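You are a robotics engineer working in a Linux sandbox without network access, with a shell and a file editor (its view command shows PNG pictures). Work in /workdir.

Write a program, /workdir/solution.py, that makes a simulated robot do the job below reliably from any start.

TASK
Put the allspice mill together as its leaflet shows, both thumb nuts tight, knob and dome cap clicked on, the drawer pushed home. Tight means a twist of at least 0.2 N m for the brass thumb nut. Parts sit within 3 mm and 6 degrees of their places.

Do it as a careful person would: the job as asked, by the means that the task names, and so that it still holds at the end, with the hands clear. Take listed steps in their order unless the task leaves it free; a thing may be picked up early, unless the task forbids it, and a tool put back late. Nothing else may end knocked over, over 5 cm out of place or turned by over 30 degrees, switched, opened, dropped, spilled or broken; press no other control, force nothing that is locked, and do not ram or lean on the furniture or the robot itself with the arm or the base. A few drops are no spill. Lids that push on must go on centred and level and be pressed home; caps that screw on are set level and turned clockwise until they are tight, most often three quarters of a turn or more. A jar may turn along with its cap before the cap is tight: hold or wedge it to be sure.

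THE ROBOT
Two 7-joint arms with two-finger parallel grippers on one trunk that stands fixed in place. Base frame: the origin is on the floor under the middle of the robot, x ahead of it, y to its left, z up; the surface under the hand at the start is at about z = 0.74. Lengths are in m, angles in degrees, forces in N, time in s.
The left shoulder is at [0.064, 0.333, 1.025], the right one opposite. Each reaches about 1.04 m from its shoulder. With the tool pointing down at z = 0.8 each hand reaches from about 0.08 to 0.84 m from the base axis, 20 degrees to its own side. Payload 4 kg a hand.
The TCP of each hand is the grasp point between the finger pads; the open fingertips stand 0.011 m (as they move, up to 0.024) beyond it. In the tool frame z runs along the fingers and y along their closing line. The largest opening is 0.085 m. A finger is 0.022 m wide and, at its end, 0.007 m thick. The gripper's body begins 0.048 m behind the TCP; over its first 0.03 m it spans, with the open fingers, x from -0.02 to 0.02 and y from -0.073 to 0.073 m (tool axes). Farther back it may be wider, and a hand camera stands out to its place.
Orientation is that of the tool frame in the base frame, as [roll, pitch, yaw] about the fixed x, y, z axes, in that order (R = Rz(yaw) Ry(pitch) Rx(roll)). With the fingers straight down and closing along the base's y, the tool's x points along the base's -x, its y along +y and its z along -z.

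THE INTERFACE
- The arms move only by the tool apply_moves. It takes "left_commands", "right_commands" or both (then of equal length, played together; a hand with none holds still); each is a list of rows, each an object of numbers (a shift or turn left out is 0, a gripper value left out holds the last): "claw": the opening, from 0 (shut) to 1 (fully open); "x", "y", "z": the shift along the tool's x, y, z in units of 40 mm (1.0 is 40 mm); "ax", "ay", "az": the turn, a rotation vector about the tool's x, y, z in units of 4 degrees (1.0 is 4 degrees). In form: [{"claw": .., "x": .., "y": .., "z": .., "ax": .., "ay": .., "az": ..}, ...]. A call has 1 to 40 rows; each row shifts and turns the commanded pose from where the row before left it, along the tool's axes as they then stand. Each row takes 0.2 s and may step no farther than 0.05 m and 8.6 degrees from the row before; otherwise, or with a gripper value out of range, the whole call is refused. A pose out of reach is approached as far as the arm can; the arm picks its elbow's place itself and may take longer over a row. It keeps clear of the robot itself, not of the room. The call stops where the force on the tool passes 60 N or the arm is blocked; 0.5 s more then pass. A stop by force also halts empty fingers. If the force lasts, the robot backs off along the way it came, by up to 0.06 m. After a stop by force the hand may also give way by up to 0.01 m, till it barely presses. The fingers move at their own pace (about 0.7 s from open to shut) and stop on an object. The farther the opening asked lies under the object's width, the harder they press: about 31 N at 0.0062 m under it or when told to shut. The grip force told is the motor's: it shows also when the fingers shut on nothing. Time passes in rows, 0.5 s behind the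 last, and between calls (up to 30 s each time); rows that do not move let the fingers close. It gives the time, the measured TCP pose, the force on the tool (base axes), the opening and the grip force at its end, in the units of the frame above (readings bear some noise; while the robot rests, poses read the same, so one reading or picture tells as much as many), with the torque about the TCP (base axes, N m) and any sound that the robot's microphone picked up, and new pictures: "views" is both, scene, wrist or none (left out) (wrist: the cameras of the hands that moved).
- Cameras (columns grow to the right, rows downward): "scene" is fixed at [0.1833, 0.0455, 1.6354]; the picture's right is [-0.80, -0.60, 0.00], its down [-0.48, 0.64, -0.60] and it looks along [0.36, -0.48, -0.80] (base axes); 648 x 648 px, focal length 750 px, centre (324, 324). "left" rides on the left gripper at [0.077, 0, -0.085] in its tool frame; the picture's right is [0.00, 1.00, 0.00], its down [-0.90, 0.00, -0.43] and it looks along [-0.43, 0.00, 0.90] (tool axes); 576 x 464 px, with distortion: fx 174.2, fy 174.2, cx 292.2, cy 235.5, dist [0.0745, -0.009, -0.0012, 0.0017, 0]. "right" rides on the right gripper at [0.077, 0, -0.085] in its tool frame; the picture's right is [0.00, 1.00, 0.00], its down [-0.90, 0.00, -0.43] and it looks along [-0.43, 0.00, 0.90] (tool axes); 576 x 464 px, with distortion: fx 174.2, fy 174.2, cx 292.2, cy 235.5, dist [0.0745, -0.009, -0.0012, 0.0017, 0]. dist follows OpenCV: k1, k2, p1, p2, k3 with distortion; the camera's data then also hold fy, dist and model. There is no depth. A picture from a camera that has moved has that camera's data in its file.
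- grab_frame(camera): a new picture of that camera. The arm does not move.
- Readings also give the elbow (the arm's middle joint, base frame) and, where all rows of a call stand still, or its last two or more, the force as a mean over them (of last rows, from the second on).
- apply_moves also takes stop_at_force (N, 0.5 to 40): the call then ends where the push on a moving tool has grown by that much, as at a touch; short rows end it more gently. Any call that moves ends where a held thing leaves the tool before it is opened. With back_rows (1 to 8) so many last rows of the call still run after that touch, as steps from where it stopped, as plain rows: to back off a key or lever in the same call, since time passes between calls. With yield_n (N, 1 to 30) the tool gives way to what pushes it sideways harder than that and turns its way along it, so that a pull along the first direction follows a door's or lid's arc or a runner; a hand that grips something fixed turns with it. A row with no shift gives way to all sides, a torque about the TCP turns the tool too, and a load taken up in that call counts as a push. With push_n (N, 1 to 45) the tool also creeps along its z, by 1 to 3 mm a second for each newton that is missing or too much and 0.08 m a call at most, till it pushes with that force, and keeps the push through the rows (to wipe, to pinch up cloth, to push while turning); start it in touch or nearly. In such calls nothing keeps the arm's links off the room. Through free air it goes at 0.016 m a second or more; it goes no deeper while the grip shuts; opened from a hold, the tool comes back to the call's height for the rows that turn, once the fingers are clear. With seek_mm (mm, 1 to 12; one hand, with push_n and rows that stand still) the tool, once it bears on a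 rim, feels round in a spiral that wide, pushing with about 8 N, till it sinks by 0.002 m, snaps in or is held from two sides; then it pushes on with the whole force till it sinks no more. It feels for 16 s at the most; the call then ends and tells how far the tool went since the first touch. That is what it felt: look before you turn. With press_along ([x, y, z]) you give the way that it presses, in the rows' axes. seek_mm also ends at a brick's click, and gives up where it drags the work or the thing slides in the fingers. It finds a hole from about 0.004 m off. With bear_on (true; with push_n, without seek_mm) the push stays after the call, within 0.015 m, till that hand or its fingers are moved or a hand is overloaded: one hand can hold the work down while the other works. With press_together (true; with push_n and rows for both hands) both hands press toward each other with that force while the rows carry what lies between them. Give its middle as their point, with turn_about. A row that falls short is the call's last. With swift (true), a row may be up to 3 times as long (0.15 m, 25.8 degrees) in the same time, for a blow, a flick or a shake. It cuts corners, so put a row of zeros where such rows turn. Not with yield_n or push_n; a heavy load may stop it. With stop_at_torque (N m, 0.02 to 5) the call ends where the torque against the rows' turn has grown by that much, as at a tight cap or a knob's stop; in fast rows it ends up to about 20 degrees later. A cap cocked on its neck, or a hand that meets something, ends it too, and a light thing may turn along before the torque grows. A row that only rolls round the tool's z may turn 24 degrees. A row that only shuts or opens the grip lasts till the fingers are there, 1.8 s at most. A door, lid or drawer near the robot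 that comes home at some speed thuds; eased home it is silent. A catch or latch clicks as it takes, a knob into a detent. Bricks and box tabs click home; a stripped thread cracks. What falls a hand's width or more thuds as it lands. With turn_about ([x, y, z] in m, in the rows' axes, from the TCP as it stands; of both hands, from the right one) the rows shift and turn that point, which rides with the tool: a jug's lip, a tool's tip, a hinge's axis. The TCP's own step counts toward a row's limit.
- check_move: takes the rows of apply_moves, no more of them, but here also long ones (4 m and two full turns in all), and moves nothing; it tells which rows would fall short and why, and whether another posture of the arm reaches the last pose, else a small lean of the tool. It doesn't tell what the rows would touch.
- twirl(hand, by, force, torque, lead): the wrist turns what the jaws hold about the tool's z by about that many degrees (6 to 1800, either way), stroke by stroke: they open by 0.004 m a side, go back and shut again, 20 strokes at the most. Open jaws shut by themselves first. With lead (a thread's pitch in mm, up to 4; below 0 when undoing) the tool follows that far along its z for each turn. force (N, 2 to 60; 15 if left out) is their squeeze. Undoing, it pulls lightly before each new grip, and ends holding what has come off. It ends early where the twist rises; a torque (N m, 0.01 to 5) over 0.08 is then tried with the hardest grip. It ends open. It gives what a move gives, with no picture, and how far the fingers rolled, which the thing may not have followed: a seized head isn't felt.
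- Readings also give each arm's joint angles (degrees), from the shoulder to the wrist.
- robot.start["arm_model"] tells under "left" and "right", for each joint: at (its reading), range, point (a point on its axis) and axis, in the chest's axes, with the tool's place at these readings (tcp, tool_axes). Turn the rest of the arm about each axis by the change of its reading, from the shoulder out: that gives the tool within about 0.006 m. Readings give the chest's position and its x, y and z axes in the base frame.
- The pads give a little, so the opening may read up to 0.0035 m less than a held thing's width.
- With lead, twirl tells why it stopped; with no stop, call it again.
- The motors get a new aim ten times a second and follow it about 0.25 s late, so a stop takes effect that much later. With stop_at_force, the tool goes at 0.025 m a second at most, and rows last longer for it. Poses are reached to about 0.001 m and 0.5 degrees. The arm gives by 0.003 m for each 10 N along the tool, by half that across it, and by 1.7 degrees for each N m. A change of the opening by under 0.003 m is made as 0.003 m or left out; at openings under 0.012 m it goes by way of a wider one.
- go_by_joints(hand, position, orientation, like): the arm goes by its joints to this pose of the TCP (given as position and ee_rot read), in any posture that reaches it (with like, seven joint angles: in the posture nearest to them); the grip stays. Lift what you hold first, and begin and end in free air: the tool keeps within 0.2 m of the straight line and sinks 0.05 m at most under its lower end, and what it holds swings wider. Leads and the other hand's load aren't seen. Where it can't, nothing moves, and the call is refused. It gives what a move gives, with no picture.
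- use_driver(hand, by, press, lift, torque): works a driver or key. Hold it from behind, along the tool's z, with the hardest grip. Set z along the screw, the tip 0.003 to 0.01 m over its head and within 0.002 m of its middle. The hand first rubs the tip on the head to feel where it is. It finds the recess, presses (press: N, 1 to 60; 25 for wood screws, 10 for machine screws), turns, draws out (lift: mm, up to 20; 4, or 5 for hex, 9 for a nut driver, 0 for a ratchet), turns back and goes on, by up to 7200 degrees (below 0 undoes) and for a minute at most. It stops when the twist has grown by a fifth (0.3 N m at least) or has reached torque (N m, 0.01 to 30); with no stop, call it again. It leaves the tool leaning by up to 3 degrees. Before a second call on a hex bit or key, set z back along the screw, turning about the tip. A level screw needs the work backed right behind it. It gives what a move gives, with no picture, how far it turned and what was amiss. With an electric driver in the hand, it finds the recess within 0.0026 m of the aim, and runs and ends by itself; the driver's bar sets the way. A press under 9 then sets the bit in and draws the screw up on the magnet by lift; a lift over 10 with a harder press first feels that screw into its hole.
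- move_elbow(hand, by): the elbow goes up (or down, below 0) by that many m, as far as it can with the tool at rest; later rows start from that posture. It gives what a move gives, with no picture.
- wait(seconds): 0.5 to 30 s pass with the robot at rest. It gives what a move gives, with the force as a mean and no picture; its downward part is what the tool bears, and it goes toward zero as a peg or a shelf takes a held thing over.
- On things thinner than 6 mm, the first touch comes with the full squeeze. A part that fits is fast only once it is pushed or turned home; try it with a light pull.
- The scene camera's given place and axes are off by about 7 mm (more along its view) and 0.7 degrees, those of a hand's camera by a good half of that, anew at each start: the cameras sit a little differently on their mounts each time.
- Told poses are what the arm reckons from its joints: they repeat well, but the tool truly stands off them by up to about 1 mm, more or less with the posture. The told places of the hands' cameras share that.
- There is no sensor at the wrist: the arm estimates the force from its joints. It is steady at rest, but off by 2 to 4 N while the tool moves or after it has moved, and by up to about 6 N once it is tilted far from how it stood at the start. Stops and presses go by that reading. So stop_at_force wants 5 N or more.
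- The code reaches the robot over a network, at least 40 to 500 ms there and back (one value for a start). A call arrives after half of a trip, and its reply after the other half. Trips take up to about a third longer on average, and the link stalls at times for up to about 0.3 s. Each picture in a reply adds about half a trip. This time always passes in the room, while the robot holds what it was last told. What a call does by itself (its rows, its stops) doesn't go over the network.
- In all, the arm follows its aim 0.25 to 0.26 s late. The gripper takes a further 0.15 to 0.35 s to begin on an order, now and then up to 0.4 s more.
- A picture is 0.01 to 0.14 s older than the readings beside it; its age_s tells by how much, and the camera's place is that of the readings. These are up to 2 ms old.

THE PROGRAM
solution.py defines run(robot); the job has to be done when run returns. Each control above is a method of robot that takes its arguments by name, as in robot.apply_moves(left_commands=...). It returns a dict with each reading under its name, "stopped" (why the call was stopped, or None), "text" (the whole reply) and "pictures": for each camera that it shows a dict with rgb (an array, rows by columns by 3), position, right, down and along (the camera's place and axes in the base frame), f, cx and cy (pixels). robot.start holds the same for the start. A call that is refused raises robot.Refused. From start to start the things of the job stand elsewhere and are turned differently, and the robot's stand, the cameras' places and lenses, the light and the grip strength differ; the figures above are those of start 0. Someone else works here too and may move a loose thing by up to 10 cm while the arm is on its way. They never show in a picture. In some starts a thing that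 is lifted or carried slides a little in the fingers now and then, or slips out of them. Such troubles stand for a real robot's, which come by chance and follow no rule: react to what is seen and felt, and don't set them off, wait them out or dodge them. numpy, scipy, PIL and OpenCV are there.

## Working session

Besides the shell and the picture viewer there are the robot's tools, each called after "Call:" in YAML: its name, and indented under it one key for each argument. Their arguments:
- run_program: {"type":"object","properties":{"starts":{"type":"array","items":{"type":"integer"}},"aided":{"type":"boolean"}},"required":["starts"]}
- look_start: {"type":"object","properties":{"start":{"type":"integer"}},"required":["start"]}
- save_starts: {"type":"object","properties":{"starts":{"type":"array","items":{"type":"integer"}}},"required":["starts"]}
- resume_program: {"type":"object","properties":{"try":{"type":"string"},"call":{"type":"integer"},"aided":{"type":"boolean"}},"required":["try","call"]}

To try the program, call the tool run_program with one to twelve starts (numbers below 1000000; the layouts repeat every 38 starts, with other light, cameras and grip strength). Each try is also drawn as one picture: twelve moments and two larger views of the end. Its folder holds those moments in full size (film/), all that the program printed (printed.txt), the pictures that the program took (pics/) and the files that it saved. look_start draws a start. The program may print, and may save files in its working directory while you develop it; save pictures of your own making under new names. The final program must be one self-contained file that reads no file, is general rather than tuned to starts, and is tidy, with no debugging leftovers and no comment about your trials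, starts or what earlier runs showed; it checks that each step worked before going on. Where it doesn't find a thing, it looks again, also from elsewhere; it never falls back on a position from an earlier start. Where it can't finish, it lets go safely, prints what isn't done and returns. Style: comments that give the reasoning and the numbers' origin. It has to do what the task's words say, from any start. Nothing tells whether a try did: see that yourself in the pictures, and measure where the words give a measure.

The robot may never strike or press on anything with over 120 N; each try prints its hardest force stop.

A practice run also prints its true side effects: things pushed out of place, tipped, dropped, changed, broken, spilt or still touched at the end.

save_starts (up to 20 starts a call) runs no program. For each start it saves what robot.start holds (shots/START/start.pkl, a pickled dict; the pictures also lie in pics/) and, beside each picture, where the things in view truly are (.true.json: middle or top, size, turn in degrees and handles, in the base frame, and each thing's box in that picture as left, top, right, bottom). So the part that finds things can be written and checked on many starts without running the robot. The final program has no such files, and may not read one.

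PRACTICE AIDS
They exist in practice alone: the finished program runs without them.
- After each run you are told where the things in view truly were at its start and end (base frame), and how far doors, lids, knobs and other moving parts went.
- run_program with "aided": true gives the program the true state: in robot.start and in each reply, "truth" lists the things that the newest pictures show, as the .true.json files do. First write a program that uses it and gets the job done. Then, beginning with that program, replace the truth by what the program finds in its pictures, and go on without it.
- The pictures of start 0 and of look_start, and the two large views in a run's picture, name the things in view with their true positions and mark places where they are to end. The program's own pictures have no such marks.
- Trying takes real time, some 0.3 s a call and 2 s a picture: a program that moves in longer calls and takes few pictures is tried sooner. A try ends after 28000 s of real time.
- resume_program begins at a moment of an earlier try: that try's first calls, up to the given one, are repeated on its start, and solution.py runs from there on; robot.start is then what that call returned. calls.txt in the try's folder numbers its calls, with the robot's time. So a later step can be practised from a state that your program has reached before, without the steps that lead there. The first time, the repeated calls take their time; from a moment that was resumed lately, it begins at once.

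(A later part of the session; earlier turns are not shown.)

View /workdir/runs/020_start69/film.png

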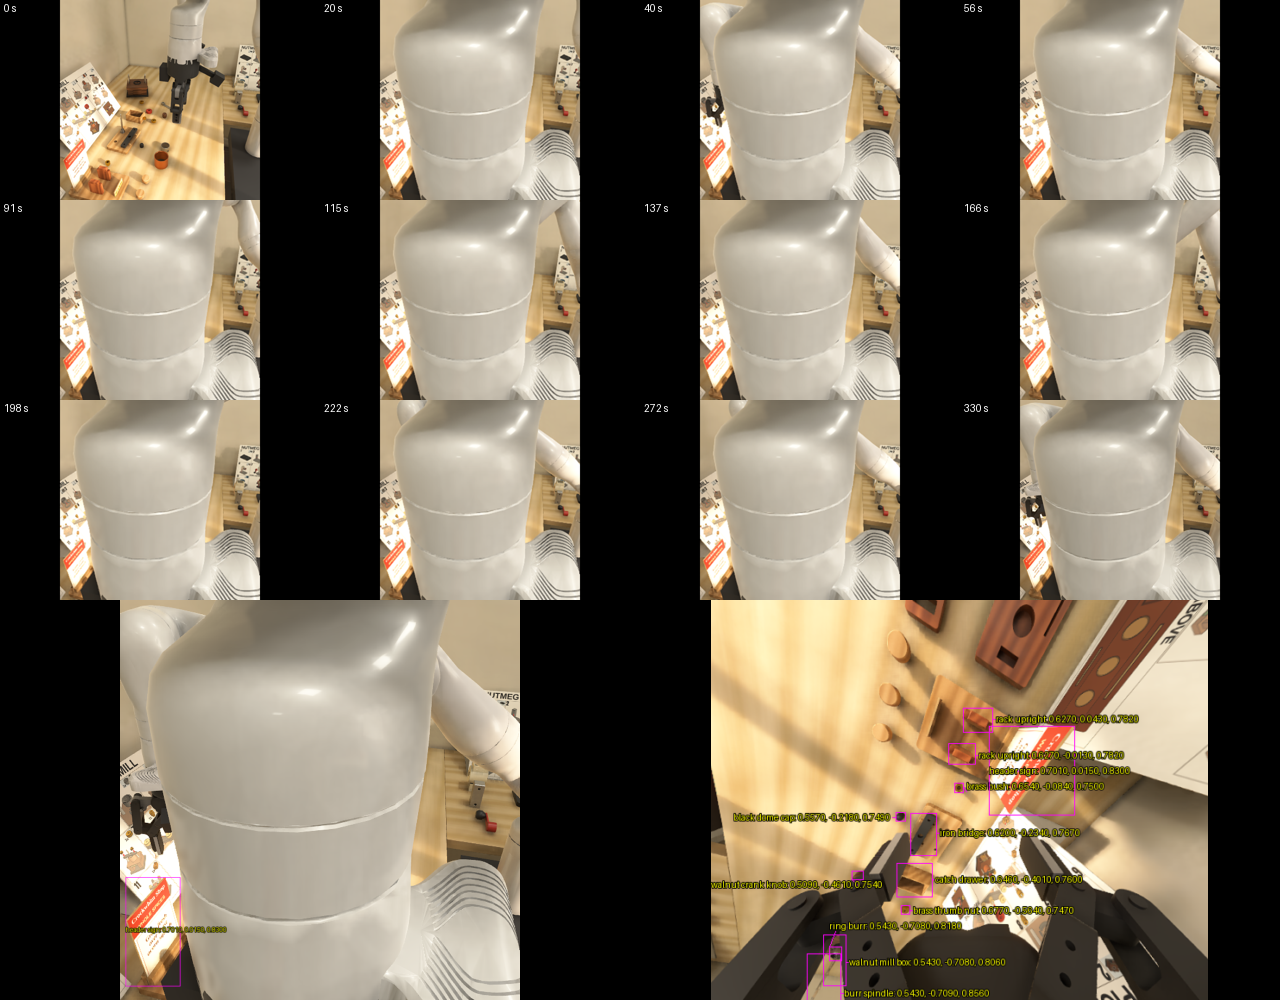

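```bash
cd /workdir && wc -l src/*.py && ls tools tmp runs
```

```text
  180 src/a_geometry.py
   43 src/b_parts.py
  148 src/c_camera.py
  128 src/d_fit.py
  107 src/e_search.py
  130 src/f_hand.py
  131 src/g_recognise.py
   58 src/h_grips.py
  172 src/i_bench.py
  140 src/j_handling.py
  308 src/k_job.py
 1545 total
runs:
002_start1
004_start33
005_start17
006_start15
007_start15
008_start0
008_start1
008_start10
008_start11
008_start2
008_start3
008_start4
008_start5
008_start6
008_start7
008_start8
008_start9
009_start12
009_start13
009_start14
009_start15
009_start16
009_start17
009_start18
009_start19
009_start20
009_start21
009_start22
009_start23
010_start24
010_start25
010_start26
010_start27
010_start28
010_start29
010_start30
010_start31
010_start32
010_start33
010_start34
010_start35
011_start36
011_start37
012_start22
012_start24
012_start26
012_start35
012_start36
012_start8
013_start8
014_start0
014_start2
014_start26
015_start0
015_start2
015_start26
016_start2
017_start0
017_start18
017_start2
017_start26
017_start31
017_start8
018_start39
018_start41
018_start42
018_start43
018_start44
018_start45
018_start47
018_start48
018_start49
018_start50
018_start51
018_start52
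019_start0
020_start56
020_start60
020_start62
020_start63
020_start64
020_start69
020_start76
020_start78
020_start84
020_start86
020_start89
020_start90

tmp:
a.png
b.png
ba.pkl
ba0.txt
ba1.txt
ba_0.pkl
ba_1.pkl
bp.py
bp2.py
cl.py
cl2.py
d1.py
d2.pkl
d2.py
d3.py
d4.py
d5.py
dbg.py
dims.pkl
dims_old.pkl
g1.py
g2.py
g3.py
g4.py
g5.py
h1.py
h2.py
h3.py
layouts.pkl
lug.py
m.png
m1.png
m2.png
mock.py
o1.py
o2.py
q.py
src_ctx4_old
st1.py
x1.py
x2.py
x3.py
x4.py

tools:
b_parts_learn.py
ba0.py
ba1.py
base.py
build.py
cam.py
collect.py
data.py
lay.py
learn.py
lg.sh
lt.py
meas.py
mill_learn.py
mont.py
viz.py
zm.py
```

```bash
cd /workdir && cat src/a_geometry.py src/b_parts.py src/c_camera.py
```

```text
import collections
import copy
import functools
import itertools

import cv2
import numpy as np
from scipy import ndimage
from scipy.spatial.transform import Rotation

cv2.setNumThreads(1)

# ---------------------------------------------------------------------------
# Poses: 4 x 4 matrices, in millimetres and degrees
# ---------------------------------------------------------------------------

UP = np.array([0.0, 0.0, 1.0])


def pose(place=(0, 0, 0), turn=(0, 0, 0)):
    """A pose from a place and a rotation vector."""
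    T = np.eye(4)
    T[:3, :3] = cv2.Rodrigues(np.radians(np.asarray(turn, float)))[0]
    T[:3, 3] = place
    return T


def flat(x=0.0, y=0.0, z=0.0, yaw=0.0):
    """The pose of something that stands upright."""
    return pose((x, y, z), (0, 0, yaw))


def inv(T):
    return np.linalg.inv(T)


def apply(T, points):
    return np.asarray(points, float) @ T[:3, :3].T + T[:3, 3]


def moved(T, shift):
    return pose(shift) @ T


def turn_of(T):
    return np.degrees(Rotation.from_matrix(T[:3, :3]).as_rotvec())


def yaw_of(T):
    return np.degrees(np.arctan2(T[1, 0], T[0, 0]))


def lean_of(T):
    return np.degrees(np.arccos(np.clip(T[2, 2], -1, 1)))


def wrap(angle, period=360):
    return (angle + period / 2) % period - period / 2


def norm(v):
    return np.linalg.norm(v, axis=-1)


def apart(A, B):
    """How far two poses lie from each other, seen from above."""
    return norm(A[:2, 3] - B[:2, 3])


# ---------------------------------------------------------------------------
# Solids: they tell how far a point is from them, and where a camera sees edges
# ---------------------------------------------------------------------------

def line(a, b, step):
    """Points along a straight edge and its direction; the rounded ends are left out."""
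    a, b = np.array(a, float), np.array(b, float)
    length = norm(b - a)
    share = (np.arange(n := max(int(length / step), 1)) + 1) / (n + 1)
    return np.hstack([a + share[:, None] * (b - a), np.tile((b - a) / length, (n, 1))])


class Block:
    def __init__(self, x, y, z):
        self.spans = x, y, z
        self.middle = np.mean(self.spans, axis=1)
        self.half = np.abs(np.diff(self.spans)[:, 0]) / 2

    def distance(self, points):
        out = np.abs(points - self.middle) - self.half
        return np.maximum(np.maximum(out[..., 0], out[..., 1]), out[..., 2])

    def corners(self):
        return np.array(list(itertools.product(*self.spans)), float)

    def edges(self, eye, step):
        return np.vstack([line(a, b, step) for a, b in itertools.combinations(self.corners(), 2) if np.sum(a != b) == 1])


class Lathe:
    """A turned shape, given by (radius, height) pairs from the foot up; `at` is its pose in the part."""

    def __init__(self, *profile, at=flat()):
        self.r, self.z = np.array(profile, float).T
        self.at, self.back = at, inv(at)

    def distance(self, points):
        x, y, z = np.moveaxis(apply(self.back, points), -1, 0)
        return np.maximum(np.hypot(x, y) - np.interp(z, self.z, self.r), np.maximum(self.z[0] - z, z - self.z[-1]))

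    def corners(self):
        a = np.radians(np.arange(0, 360, 30))
        return apply(self.at, np.vstack([np.c_[r * np.cos(a), r * np.sin(a), z + 0 * a] for r, z in zip(self.r, self.z)]))

    def edges(self, eye, step):
        ex, ey, ez = apply(self.back, eye)
        off, bearing = max(np.hypot(ex, ey), 1e-3), np.arctan2(ey, ex)
        sides = np.c_[np.diff(self.z), -np.diff(self.r)]
        normals = np.vstack([(0, -1), sides / norm(sides)[:, None], (0, 1)])
        found = []
        for i, (r, z) in enumerate(zip(self.r, self.z)):
            # A rim shows if it is sharp, or where the surface turns away from the eye.
            a = np.linspace(0, 2 * np.pi, max(int(2 * np.pi * r / step), 4), endpoint=False)
            c, s = np.cos(bearing + a), np.sin(bearing + a)
            below, above = (nr * (off * np.cos(a) - r) + nz * (ez - z) > 0 for nr, nz in normals[i:i + 2])
            shows = (below != above) | (normals[i] @ normals[i + 1] < 0.6)
            found.append(np.c_[r * c, r * s, z + 0 * a, -s, c, 0 * a][shows])
            # The flank above it shows along the two lines that the eye grazes.
            nr, nz = normals[i + 1]
            if nr > 0 and abs(graze := (nr * r - nz * (ez - z)) / (nr * off)) < 1:
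                for b in (bearing - np.arccos(graze), bearing + np.arccos(graze)):
                    ends = [(self.r[j] * np.cos(b), self.r[j] * np.sin(b), self.z[j]) for j in (i, i + 1)]
                    found.append(line(*ends, step))
        e = np.vstack(found)
        return np.hstack([apply(self.at, e[:, :3]), e[:, 3:] @ self.at[:3, :3].T])


def cylinder(r, z0, z1, x=0, y=0):
    return Lathe((r, z0), (r, z1), at=flat(x, y))


class Shape:
    """Solids with holes taken out of them."""

    def __init__(self, *solids, holes=()):
        self.solids, self.holes = solids, holes
        self.points = np.vstack([s.corners() for s in solids])
        self.height = self.points[:, 2].max()
        self.radius = norm(self.points[:, :2]).max()

    def distance(self, points):
        d = np.min([s.distance(points) for s in self.solids], axis=0)
        for hole in self.holes:
            d = np.maximum(d, -hole.distance(points))
        return d

    def on_surface(self, points):
        """Which points are neither buried nor in thin air."""
        inside = self.distance(points[:, None] + Block(*[(-0.3, 0.3)] * 3).corners()) < 0
        return inside.any(axis=1) & ~inside.all(axis=1)

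    def hides(self, points, eye):
        """Which of the points lie behind this shape, found by walking their lines of sight."""
        way = (eye - points) / norm(eye - points)[:, None]
        size = np.hypot(self.radius, self.height)
        walked = np.maximum(-np.sum(points * way, axis=1) - size, 0.6)
        hidden = np.zeros(len(points), bool)
        going = np.flatnonzero(norm(np.cross(points, way)) < size)
        while len(going):
            at = points[going] + walked[going, None] * way[going]
            d = self.distance(at)
            hidden[going] = d < -0.1
            walked[going] += np.maximum(d, 0.6 + walked[going] / 20)
            going = going[(d >= -0.1) & (np.sum(at * way[going], axis=1) < size)]
        return hidden

    def edges(self, eye, step):
        """Points on the edges that show from the eye, each with the edge's direction."""
        e = np.vstack([s.edges(eye, step) for s in (*self.solids, *self.holes)])
        e = e[self.on_surface(e[:, :3])]
        return e[~self.hides(e[:, :3], eye)]


# ---------------------------------------------------------------------------
# The mill's parts, as measured in the hand camera's pictures. z = 0 is a part's foot.
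# ---------------------------------------------------------------------------

def around(half):
    return -half, half


POST = 52  # the two posts stand this far from the middle, along the box's x; the drawer side is its -y
PIN = 72  # from the crank's square hole to the pin for the knob, along the crank's x

SHAPES = dict(
    box=Shape(Block(around(69.5), around(69.5), (0, 10)),
              Block(around(59.5), around(57.7), (10, 53.7)),
              Block(around(65.9), around(62.9), (53.7, 67.5)),
              cylinder(24.2, 67.5, 74.4),
              *[cylinder(5.7, 67.5, 113.9, x) for x in around(POST)],
              *[cylinder(2.8, 113.9, 132.2, x) for x in around(POST)],
              holes=[cylinder(21, 67.5, 76), Block(around(30), around(3.2), (67.5, 76)),
                     *[cylinder(2.8, 56, 67.5, 0, y) for y in (-10.2, 0, 10.2)],
                     Block(around(26.9), (-57.7, 30), (10, 53))]),
    burr=Shape(cylinder(19.7, 0, 20), Block(around(24), around(3), (0, 6.2)), holes=[Lathe((14, 0), (16.6, 20))]),
    spindle=Shape(cylinder(2.5, 0, 11), Lathe((12.4, 11), (5.6, 33)), cylinder(3.9, 33, 92),
                  Block(around(2.9), around(2.9), (92, 106)), cylinder(2.55, 106, 118)),
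    hopper=Shape(cylinder(28.1, 0, 46.1), holes=[cylinder(26, 0, 46.1)]),
    bridge=Shape(Block(around(65.9), around(12), (0, 7.7)),
                 holes=[cylinder(6.5, 0, 7.7), *[cylinder(3.5, 0, 7.7, x) for x in around(POST)]]),
    nut=Shape(cylinder(8, 0, 4.5), cylinder(12.9, 4.5, 13.8), holes=[cylinder(3.2, 0, 13.8)]),
    bush=Shape(cylinder(5.8, 0, 7.6), cylinder(9.3, 7.6, 19.4), holes=[cylinder(4.35, 0, 19.4)]),
    ring=Shape(cylinder(16.9, 0.5, 13.6), holes=[cylinder(4.4, 0, 13.6)]),
    crank=Shape(Block(around(9.75), around(9.75), (0, 13.6)), Block((9.75, 73.5), around(7.5), (0, 4.5)),
                cylinder(7.5, 0, 4.5, 73.5), cylinder(2.45, 4.5, 19, PIN),
                holes=[Block(around(3.25), around(3.25), (0, 13.6))]),
    cap=Shape(Lathe((8.6, 0), (8.7, 12), (6.7, 16.7), (0.5, 17.8))),
    knob=Shape(Lathe((8.4, 0), (11.3, 5.7), (12, 11.7), (12.4, 17.7), (11.9, 22.7), (10.4, 26.2), (0.5, 27.8))),
    drawer=Shape(Block(around(25.8), (-27, 54), (0, 39)), Block(around(28.7), (-33.5, -27), (0, 39.5)),
                 Lathe((4.7, 0), (8.1, 7), (9, 11), (8.9, 15), (5.1, 18), (0.5, 18.8), at=pose((0, -33.5, 22), (90, 0, 0))),
                 holes=[Block(around(23), (-27, 51.2), (3.6, 39))]),
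)
# The stand, in the frame of the bridge as it is laid out on it. The spindle stands in it on the bridge's +y side.
STAND = Shape(Block(around(78), (-23, 77), (-23, 0)))


# ---------------------------------------------------------------------------
# The gripper and its camera
# ---------------------------------------------------------------------------

OPEN = 85.0
# Where the camera is told to sit on the tool (columns: the picture's right, down, along).
TOLD_MOUNT = pose((76.9, 0, -84.2), (0, -25.48, 0)) @ flat(yaw=90)


def fingertip(width):
    """How far the fingertips stand beyond the TCP: the fingers swing on 57 mm links."""
    return np.sqrt(57 ** 2 - (width / 2 - 5.6) ** 2) - 32.5


def gripper_blocks(width):
    """Pads, finger backs, links and body in the tool frame, at this opening."""
    y, z = width / 2, fingertip(width)
    blocks = [Block(around(20), around(max(y + 31, 61)), (-95, -48))]
    for s in (-1, 1):
        blocks += [Block(around(11), (s * y, s * (y + 7)), (z - 38, z)),
                   Block(around(12), (s * (y + 5), s * (y + 14)), (z - 38, z - 11)),
                   Block(around(14), (s * (y + 5), s * (y + 22)), (z - 45, z - 26)),
                   Block(around(20), (s * (y + 1), s * (y + 31)), (-48, z - 38))]
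    return blocks


class View:
    """One picture of the hand camera, with the tool's pose and the camera's place on the tool."""

    def __init__(self, picture, width, mount=TOLD_MOUNT):
        told = np.eye(4)
        axes = np.array([picture['right'], picture['down'], picture['along']]).T
        told[:3, :3] = Rotation.from_matrix(axes).as_matrix()
        told[:3, 3] = np.asarray(picture['position']) * 1000
        self.tool = told @ inv(TOLD_MOUNT)
        self.mount, self.width = mount, width
        self.rgb = np.asarray(picture['rgb'])
        self.focal = np.array([picture['f'], picture.get('fy', picture['f'])])
        self.centre = np.array([picture['cx'], picture['cy']])
        self.dist = np.asarray(picture.get('dist', np.zeros(5)), float)

    @property
    def camera(self):
        return self.tool @ self.mount

    def in_tool_frame(self):
        """The same picture, for things that are given in the tool's frame."""
        view = copy.copy(self)
        view.tool, view.field = flat(), self.field
        return view

    def pixels(self, points):
        """Where points that are given in the camera's frame show in the picture."""
        x, y = np.moveaxis(points[..., :2] / np.maximum(points[..., 2:], 1), -1, 0)
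        k1, k2, p1, p2, _ = self.dist
        r2 = np.minimum(x * x + y * y, 6)  # 6 lies beyond the picture's corners
        gain = 1 + k1 * r2 + k2 * r2 * r2
        return np.stack([x * gain + 2 * p1 * x * y + p2 * (r2 + 2 * x * x),
                         y * gain + p1 * (r2 + 2 * y * y) + 2 * p2 * x * y], -1) * self.focal + self.centre

    def project(self, points):
        return self.pixels(apply(inv(self.camera), points))

    def field(self):
        return edge_field(self.rgb)

    def free(self):
        """1 where the picture shows the room, 0 on the gripper and along the border."""
        mask = np.zeros(self.rgb.shape[:2], np.uint8)
        mask[4:-4, 4:-4] = 1
        for block in gripper_blocks(self.width):
            hull = cv2.convexHull(self.pixels(apply(inv(self.mount), block.corners())).astype(np.int32))
            cv2.fillConvexPoly(mask, hull, 0)
        return cv2.erode(mask, np.ones((5, 5), np.uint8))


def sample(image, uv, how=cv2.INTER_LINEAR):
    """The image's values at a table of pixel places."""
    return cv2.remap(image, uv.astype(np.float32), None, how)


# Brightness and two colour differences. Hue counts more than in plain RGB, as steel is about as bright as the wood.
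CHANNELS = np.array([[1 / 3, 1 / 3, 1 / 3], [1, 0, -1], [0.5, -1, 0.5]])


def edge_field(rgb):
    """Per pixel a complex number: its angle is twice the edge normal's, its size goes to 1 at clear edges.

    Contrast is taken as a ratio, so shade and sun count alike; wood grain stays well under the 0.05 a pixel
    at which the size is one half."""
    level = cv2.transform(np.log(rgb.astype(np.float32) + 25), CHANNELS)
    gx, gy = (cv2.Scharr(level, cv2.CV_32F, dx, 1 - dx, scale=1 / 32) for dx in (1, 0))
    xx, yy, xy = (cv2.transform(p, np.ones((1, 3))) for p in (gx * gx, gy * gy, gx * gy))
    return np.dstack([xx - yy, 2 * xy]) / (xx + yy + 0.05 ** 2)[..., None]


# ---------------------------------------------------------------------------
# Fitting shapes to the edges in pictures
# ---------------------------------------------------------------------------

class Outline:
    """The edges that a shape at about a known pose shows in one view."""

    def __init__(self, view, shape, T, hidden_by=(), held=False):
        self.view = view
        eye = view.camera[:3, 3]
        self.scale = (inv(view.camera) @ T)[2, 3] / view.focal[0]  # mm a pixel
        e = shape.edges(apply(inv(T), eye), max(1.5 * self.scale, 0.8))
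        points = apply(T, e[:, :3])
        shows = np.ones(len(e), bool)
        for other, where in hidden_by:
            shows &= ~other.hides(apply(inv(where), points), apply(inv(where), eye))
        free = np.ones(view.rgb.shape[:2], np.uint8) if held else view.free
        if len(e):
            shows &= sample(free, view.project(points)[None], cv2.INTER_NEAREST)[0] > 0
        self.points, self.along = e[shows, :3], e[shows, 3:]
        self.share = shows.mean() if len(e) else 0.0

    def draw(self, T, mount=None):
        """The points' pixels with the shape at T, and pixels a little farther along each edge."""
        seen = inv(self.view.camera if mount is None else self.view.tool @ mount) @ T
        return [self.view.pixels(apply(seen, self.points + along * self.along)) for along in (0, 0.1)]

    def score(self, T, shifts=np.zeros((1, 3))):
        """How well the picture's edges agree with the shape at T, for each of these shifts."""
        uv, farther = self.draw(T)
        normals = (farther - uv)[:, ::-1] * (1, -1) / np.maximum(norm(farther - uv), 1e-9)[:, None]
        some = slice(None, None, 1 + len(uv) // 150)
        points = apply(inv(self.view.camera) @ T, self.points[some])
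        return agreement(self.view.field, self.view.pixels(points + (shifts @ self.view.camera[:3, :3])[:, None]), normals[some])


def nearest_edges(rgb, uv, normals, reach):
    """How far along each normal the best edge lies (pixels), and how clear it is (0 to 1)."""
    steps = np.arange(-reach - 0.75, reach + 0.8, 0.25)
    profile = sample(rgb.astype(np.float32), uv[:, None] + steps[:, None] * normals[:, None], cv2.INTER_CUBIC)
    slope = norm((profile[:, 4:] - profile[:, :-4]) @ CHANNELS.T)
    left, middle, right, steps = slope[:, :-2], slope[:, 1:-1], slope[:, 2:], steps[3:-3]
    peaks = np.where((middle > left) & (middle >= right), middle, 0)
    best = np.argmax(peaks / (1 + (2 * steps / reach) ** 2), axis=1)
    left, middle, right, peak = (a[np.arange(len(uv)), best] for a in (left, middle, right, peaks))
    between = (right - left) / np.maximum(2 * (2 * middle - left - right), 1e-6)
    contrast = peak / (profile[np.arange(len(uv)), best + 3].mean(axis=1) + 25)
    return steps[best] + 0.25 * np.clip(between, -1, 1), contrast ** 2 / (contrast ** 2 + 0.06 ** 2)
```

```bash
cd /workdir && cat src/d_fit.py src/e_search.py src/f_hand.py
```

```text
def refine(sights, x, spread, reaches=(2, 1.5, 1.5, 1.25)):
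    """Shift the numbers x until the drawn edges lie on the pictures' edges.

    `sights` are (picture, weight, draw) with draw(x) giving pixels and a second set of pixels a little farther
    along each edge. `spread` tells how far each number is likely to lie from zero."""
    x = np.array(x, float)
    for reach in reaches:
        rows, misses, weights = [], [], []
        for rgb, weight, draw in sights:
            uv, farther = draw(x)
            normals = (farther - uv)[:, ::-1] * (1, -1) / np.maximum(norm(farther - uv), 1e-9)[:, None]
            miss, clear = nearest_edges(rgb, uv, normals, reach)
            rows.append(np.array([np.sum((draw(x + d)[0] - uv) * normals, axis=1) / 0.01
                                  for d in np.eye(len(x)) * 0.01]).T)
            misses.append(miss)
            weights.append(weight * clear)
        J, miss, weight = np.vstack(rows), np.concatenate(misses), np.concatenate(weights)
        prior, step = (0.5 / np.asarray(spread, float)) ** 2, np.zeros(len(x))
        for tolerance in (1.0, 0.5, 0.35, 0.35):  # pixels; edges that miss by more count less and less
            w = weight / (1 + ((miss - J @ step) / tolerance) ** 2)
            step = np.linalg.solve(J.T @ (J * w[:, None]) + np.diag(prior), J.T @ (w * miss) - prior * x)
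        x += step
    return x


def agreement(field, uv, normals):
    """Mean match (-1 to 1) of the edge field with edges at these pixels; uv may hold many tries in its rows."""
    doubled = np.stack([normals[..., 0] ** 2 - normals[..., 1] ** 2, 2 * normals[..., 0] * normals[..., 1]], -1)
    return np.mean(np.sum(sample(field, uv) * doubled, axis=-1), axis=-1)


def grid(*spans):
    """All combinations of values from (half range, step) pairs."""
    return np.array(list(itertools.product(*[np.arange(-(n := int(half / step)), n + 1) * step for half, step in spans])))


def fit(outlines, T, spread, search=(0,) * 6, frame=None):
    """The pose near T in which a thing's outlines match best, and how well they do.

    `spread` tells how far the thing is likely to be shifted along and turned about the axes of `frame` (its own,
    if none is given); 0 holds it fast. `search` tells how far each of the six is tried out first."""
    outlines = [o for o in outlines if len(o.points) >= 8]
    if not outlines:
        return T, 0.0
    frame, spread = T if frame is None else frame, np.array(spread, float)
    shares = np.array([o.share / o.scale ** 2 for o in outlines])
    shares /= shares.sum()

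    def at(x):
        return frame @ pose(x[:3], x[3:]) @ inv(frame) @ T

    step = min(o.scale for o in outlines)
    turn_step = np.degrees(1.5 * step / norm(apply(inv(frame) @ T, outlines[0].points)).max())
    shifts, best = grid(*[(half, step) for half in search[:3]]), (-1.0, None)
    for turn in grid(*[(half, turn_step) for half in search[3:]]):
        turned = at(np.r_[0, 0, 0, turn])
        scores = sum(share * o.score(turned, shifts @ frame[:3, :3].T) for o, share in zip(outlines, shares))
        if scores.max() > best[0]:
            best = scores.max(), np.r_[shifts[scores.argmax()], turn]
    free = np.eye(6)[:, spread > 0]
    sights = [(o.view.rgb, 1.0, lambda x, o=o: o.draw(at(free @ x))) for o in outlines]
    found = at(free @ refine(sights, best[1] @ free, spread @ free))
    return found, float(sum(share * o.score(found)[0] for o, share in zip(outlines, shares)))


def fit_upright(outlines, T, reach, turn=0.0):
    """`fit` for a thing that stands at a known height, within `reach` of T and turned by up to `turn`."""
    return fit(outlines, T, (reach + 1, reach + 1, 0, 0, 0, 2 * turn), (reach, reach, 0, 0, 0, turn))


def finger_edges():
    """Edges of the open pads and of the palm's notch, in the tool frame: the camera's own calibration target."""
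    edges = []
    for s in (-1, 1):
        y = s * 42.55
        edges += [line((-10.57, y, -24), (-10.57, y, 6), 1.2), line((-7, y, 10.88), (7, y, 10.88), 1.0),
                  line((8.72, y + s, 10.88), (8.72, y + 6 * s, 10.88), 0.6),
                  line((11, y + 1.54 * s, -24), (11, y + 1.54 * s, 6), 1.5),
                  line((11, y + 2 * s, -26.28), (11, y + 7 * s, -26.28), 0.6),
                  line((9.84, 9 * s, -48.16), (9.84, 14.5 * s, -48.16), 0.4),
                  line((9.84, 1.5 * s, -49.89), (9.84, 6.5 * s, -48.55), 0.5)]
    return np.vstack(edges)


def mount_of(x):
    return TOLD_MOUNT @ pose(x[:3], x[3:6])


MOUNT_SPREAD = (3, 3, 6, 0.3, 0.3, 0.3)  # mm and degrees, from the stated tolerance of the camera's mount


def finger_sight(views):
    """The open fingers as a sight for `refine`, and the camera's offset that they give by themselves."""
    view, edges = views[0], finger_edges()
    # The fingers stand still while the room passes behind them, so the brighter values make a clean background.
    rgb = np.sort([v.rgb for v in views], axis=0)[3 * len(views) // 4]

    def draw(x):
        back = inv(mount_of(x))
        return [view.pixels(apply(back, edges[:, :3] + along * edges[:, 3:])) for along in (0, 0.1)]

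    field, x = edge_field(rgb), np.zeros(6)
    for blur, spans in ((2.0, [(10, 1), (10, 1), (22, 1.5)]), (0.7, [(2, 0.4), (2, 0.4), (3, 0.5)])):
        uv, farther = draw(x)
        normals = (farther - uv)[:, ::-1] * (1, -1) / norm(farther - uv)[:, None]
        points, shifts = apply(inv(mount_of(x)), edges[::2, :3]), grid(*spans)
        soft = cv2.GaussianBlur(field, None, blur)
        scores = np.concatenate([agreement(soft, view.pixels(points - part[:, None]), normals[::2])
                                 for part in np.array_split(shifts, 20)])
        x[:3] += shifts[scores.argmax()]
    sight = rgb, 3.0, draw
    return sight, refine([sight], x, MOUNT_SPREAD)


def calibrate(views, box_views, B):
    """The camera's mount and the box's pose, from the open fingers and from the box as seen from several sides."""
    fingers, x = finger_sight(views)
    x = np.r_[x, np.zeros(4)]

    def box_at(x):
        return B @ flat(*x[6:])

    sights = [(view.rgb, 0.3, lambda x, o=Outline(view, SHAPES['box'], B): o.draw(box_at(x), mount_of(x)))
              for view in box_views]
    x = refine([fingers, *sights], x, (*MOUNT_SPREAD, 5, 5, 1.5, 3), (3, 2, 1.5, 1.5, 1.25))
    return mount_of(x), box_at(x)


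# ---------------------------------------------------------------------------
# Finding things on the table
# ---------------------------------------------------------------------------

CELL = 2.0  # mm; about what a pixel covers from the survey's height
BENCH = (150, 1030), (-950, 110)  # x and y of the table that is searched: what the right arm reaches


class Plan:
    """The pictures laid over each other as a plan of the table, cut at any height.

    Edges that lie at that height fall on each other and stay; all others smear."""

    def __init__(self, views, region=BENCH):
        self.views = views
        self.origin = np.array(region)[:, 0]
        self.size = tuple(int(np.ceil((hi - lo) / CELL / 4)) * 4 for lo, hi in region)
        self.cuts = {}

    def layers(self, z):
        """Each picture as it falls on the plane z, with weights that favour near and steep views."""
        xs, ys = (lo + CELL * (np.arange(0, n, 4) + 1.5) for lo, n in zip(self.origin, self.size))
        points = np.dstack([*np.meshgrid(xs, ys), np.full((len(ys), len(xs)), z)])
        for view in self.views:
            way = view.camera[:3, 3] - points
            weight = (way[..., 2] * 300 / norm(way) ** 2) ** 3 * (way @ view.camera[:3, 2] < -0.3 * norm(way))
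            uv, weight = (cv2.resize(a.astype(np.float32), self.size) for a in (view.project(points), weight))
            yield sample(view.rgb, uv), weight * cv2.erode(sample(view.free, uv, cv2.INTER_NEAREST), None)

    def cut(self, z):
        if z not in self.cuts:
            field, total = 0, 0.01
            for rgb, weight in self.layers(z):
                field, total = field + edge_field(rgb) * weight[..., None], total + weight
            self.cuts[z] = cv2.GaussianBlur(field / total[..., None], None, 0.6)
        return self.cuts[z]

    def candidates(self, shape, foot, levels, period, count):
        """Poses in which the edges that a shape has at these levels match the cuts there."""
        edges = np.vstack([s.edges(np.array([0, 0, 1e4]), 1.0) for s in (*shape.solids, *shape.holes)])
        edges = edges[(shape.on_surface(edges[:, :3])) & (np.abs(edges[:, 5]) < 0.1)]
        layers = [edges[np.abs(edges[:, 2] - level) < 2.5] for level in levels]
        half = int(shape.radius / CELL) + 2
        fields = [cv2.copyMakeBorder(self.cut(foot + level), *[half] * 4, cv2.BORDER_CONSTANT) for level in levels]
        best, yaws = np.full(self.size[::-1], -1, np.float32), np.zeros(self.size[::-1])
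        for yaw in np.arange(0, period, 5) if period else [0]:
            score = 0
            for field, layer in zip(fields, layers):
                points, along = apply(flat(yaw=yaw), layer[:, :3]), apply(flat(yaw=yaw), layer[:, 3:])
                stencil = np.zeros((2 * half + 1, 2 * half + 1, 2), np.float32)
                cells = np.round(points[:, 1::-1] / CELL).astype(int).T + half
                np.add.at(stencil, tuple(cells), np.c_[along[:, 1] ** 2 - along[:, 0] ** 2, -2 * along[:, 0] * along[:, 1]])
                score = score + cv2.matchTemplate(field, stencil / sum(map(len, layers)), cv2.TM_CCORR)
            yaws[score > best] = yaw
            best = np.maximum(best, score)
        found = []
        for _ in range(count):
            _, score, _, (i, j) = cv2.minMaxLoc(best)
            found.append((score, flat(*(self.origin + CELL * np.array([i, j])), foot, yaws[j, i])))
            cv2.circle(best, (i, j), 6, -1, -1)
        return found


def best_outlines(views, shape, T, hidden_by=(), count=4):
    """The shape's outlines in the views that show it largest and most freely."""
    middle = apply(T, (0, 0, shape.height / 2))

    def merit(view):
        way = view.camera[:3, 3] - middle
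        u, v = view.project(middle).astype(int)
        inside = way @ view.camera[:3, 2] < -40 and 0 <= v < view.rgb.shape[0] and 0 <= u < view.rgb.shape[1]
        return way[2] / norm(way) ** 2 if inside and view.free[v, u] else 0

    ranked = sorted(((merit(v), i) for i, v in enumerate(views)), reverse=True)
    outlines = (Outline(views[i], shape, T, hidden_by) for m, i in ranked if m > 0.4 * ranked[0][0])
    return list(itertools.islice((o for o in outlines if o.share > 0.5), count))


def tint(outlines, T):
    """A thing's colour against the table around it: log ratios of brightness, red to green and blue to green."""
    ratios = []
    for outline in outlines:
        view = outline.view
        hull = cv2.convexHull(outline.draw(T)[0].astype(np.float32))
        x, y, w, h = cv2.boundingRect(hull)
        x, y = max(x - 12, 0), max(y - 12, 0)
        window = np.s_[y:y + h + 24, x:x + w + 24]
        rgb, free = view.rgb[window], view.free[window] > 0
        mask = cv2.fillConvexPoly(np.zeros(free.shape, np.uint8), np.round(hull - (x, y)).astype(np.int32), 1)
        inside, outside = cv2.erode(mask, None) > 0, free & (cv2.dilate(mask, None, iterations=3) == 0)
        if inside.any() and outside.any():
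            ratios.append(np.log((np.median(rgb[inside], axis=0) + 10) / (np.median(rgb[outside], axis=0) + 10)))
    r, g, b = np.median(ratios, axis=0) if ratios else np.zeros(3)
    return np.array([g, r - g, b - g])


def contrast(views, shape, T, bright, dark, channel=0):
    """How much brighter a thing is at some of its points than at others, in the views that show them all."""
    points, found = np.array([*bright, *dark], float), []
    for view in views:
        uv = view.project(apply(T, points))[None]
        if sample(view.free, uv, cv2.INTER_NEAREST).all() and not shape.hides(points, apply(inv(T), view.camera[:3, 3])).any():
            level = (np.log(sample(view.rgb, uv)[0] + 25.0) @ CHANNELS.T)[:, channel]
            found.append(level[:len(bright)].mean() - level[len(bright):].mean())
    return float(np.median(found)) if found else None


# ---------------------------------------------------------------------------
# The arm
# ---------------------------------------------------------------------------

FINGERS_DOWN = pose(turn=(0, 180, 0))


def tool_pose(place, yaw, tilt=0.0):
    """Fingers down. At yaw 0 the camera is on the robot's side; a tilt above 0 lowers the camera."""
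    return pose(place) @ flat(yaw=yaw) @ pose(turn=(0, -tilt, 0)) @ FINGERS_DOWN


def tool_angles(T):
    """Yaw and tilt of a tool pose."""
    return np.degrees(np.arctan2(-T[0, 1], T[1, 1])), np.degrees(np.arctan2(-T[2, 0], -T[2, 2]))


def between(A, B, step=45.0, turn_step=8.0):
    """Poses along the straight way from A to B; the default steps are just under a row's limits."""
    shift, turn = B[:3, 3] - A[:3, 3], turn_of(inv(A) @ B)
    n = max(int(np.ceil(max(norm(shift) / step, norm(turn) / turn_step))), 1)
    return [moved(A, shift * k / n) @ pose(turn=turn * k / n) for k in range(1, n + 1)]


def read_pose(reply, side):
    T = pose(np.asarray(reply[side + '_position']) * 1000)
    T[:3, :3] = Rotation.from_euler('xyz', reply[side + '_ee_rot'], degrees=True).as_matrix()
    return T


def rows_through(start, poses):
    steps = [inv(A) @ B for A, B in zip([start, *poses], poses)]
    return [dict(zip(('x', 'y', 'z', 'ax', 'ay', 'az'), np.r_[s[:3, 3] / 40, turn_of(s) / 4].round(5).tolist())) for s in steps]


class Hand:
    """The right hand. Every move is planned from the measured pose, so errors don't add up."""

    def __init__(self, robot):
        self.robot = robot
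        self.mount, self.biases, self.heard = TOLD_MOUNT, [], ''
        joints = robot.start['arm_model']['right']
        shoulder, elbow, wrist = np.array(joints['point'])[1::2] * 1000
        self.shoulder = np.array(robot.start['chest position']) * 1000 + shoulder @ np.array(robot.start['chest axes'])
        self.length = norm(np.array(joints['tcp']) * 1000 - wrist)
        self.reach = norm(elbow - shoulder) + norm(wrist - elbow) - 15  # a little short of a straight elbow
        self.note(robot.start)

    def note(self, reply):
        self.reply = reply
        self.T = read_pose(reply, 'right')
        yaw, self.tilt = tool_angles(self.T)
        wound = self.middle_yaw(self.T) + reply['right_joint angles'][6]
        self.yaw = wound + wrap(yaw - wound)  # counted along with the last joint, so beyond a full turn
        self.width = reply['right_width'] * 1000
        text = reply.get('text', '')
        self.stopped = reply.get('stopped') or ('out of reach' if 'out of reach' in text else None)
        self.heard += ''.join(row for row in text.splitlines() if row.startswith('heard'))

    def follow(self, poses, width=None, look=False, **options):
        """Go through the poses; tells whether the arm got to the end of them."""
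        rows = rows_through(self.T, poses)
        if width is not None:
            rows[0]['claw'] = float(np.clip(width / OPEN, 0, 1))
        for i in range(0, len(rows), 40):
            if look and i + 40 >= len(rows):
                options['views'] = 'wrist'
            self.note(self.robot.apply_moves(right_commands=rows[i:i + 40], **options))
            if self.stopped:
                return False
        return True

    def go(self, T, step=45.0, **options):
        return self.follow(between(self.T, T, step), **options)

    def stay(self, rows, **options):
        """Rows that stand still, for the pushing and feeling that the arm does by itself."""
        return self.follow([self.T] * rows, **options)

    def grip(self, width, **options):
        return self.follow([self.T], width, **options)

    def view(self):
        """The picture from where the hand stands."""
        pictures = self.reply.get('pictures') or {}
        picture = pictures['right'] if 'right' in pictures else self.robot.grab_frame(camera='right')['pictures']['right']
        view = View(picture, self.width, self.mount)
        # The camera's told place is the steadier reading, but lies a constant way off the arm's own.
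        self.biases.append(self.T[:3, 3] - view.tool[:3, 3])
        view.tool = moved(view.tool, np.median(self.biases, axis=0))
        return view

    def middle_yaw(self, T):
        """The yaw at which the last joint is in the middle of its range, with the hand at T."""
        return 180 + np.degrees(np.arctan2(*(T[:3, 3] - self.shoulder)[1::-1]))

    def yaw_at(self, T):
        """The yaw of T, counted so that it lies within the last joint's range."""
        return self.middle_yaw(T) + wrap(tool_angles(T)[0] - self.middle_yaw(T))

    def strain(self, T, rise=0.0):
        """A cost for how near the joints come to their ends at T and on the way up from it; under 1 is comfortable."""
        spare = min(self.spare(T), self.spare(moved(T, rise * UP)))
        twist = abs(self.yaw_at(T) - self.middle_yaw(T))  # the joint ends at 175
        return max(1 - spare / 25, 0) ** 2 + max(-spare, 0) * 5 + max((twist - 120) / 38, 0) ** 4

    def spare(self, T):
        """How much farther the arm could stretch at this pose, or fold, whichever is less."""
        far = norm(T[:3, 3] - self.length * T[:3, 2] - self.shoulder)
        return min(self.reach - far, far - 270)  # the elbow's stop keeps the wrist about 245 mm from the shoulder

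    def within_reach(self, T):
        """T, drawn level toward the shoulder or away from it as far as the arm needs."""
        wrist = T[:3, 3] - self.length * T[:3, 2] - self.shoulder
        level = norm(wrist[:2])
        wanted = np.clip(level, *np.sqrt(np.maximum(np.array([270, self.reach]) ** 2 - wrist[2] ** 2, 0)))
        return moved(T, (*wrist[:2] * (wanted / level - 1), 0))

    def swing(self, start, start_yaw, end, end_yaw):
        """Poses from start to end that turn from the one yaw to the other, however far that is."""
        tilt0, tilt1 = tool_angles(start)[1], tool_angles(end)[1]
        n = int(np.ceil(max(norm(end[:3, 3] - start[:3, 3]) / 40, np.hypot(end_yaw - start_yaw, tilt1 - tilt0) / 7.5, 1)))
        poses = [start]
        for k in np.arange(1, n + 1) / n:
            T = tool_pose(start[:3, 3] + k * (end[:3, 3] - start[:3, 3]), start_yaw + k * (end_yaw - start_yaw),
                          tilt0 + k * (tilt1 - tilt0))
            poses += between(poses[-1], self.within_reach(T if k < 1 else end), 48, 8.4)
        return poses[1:]
```

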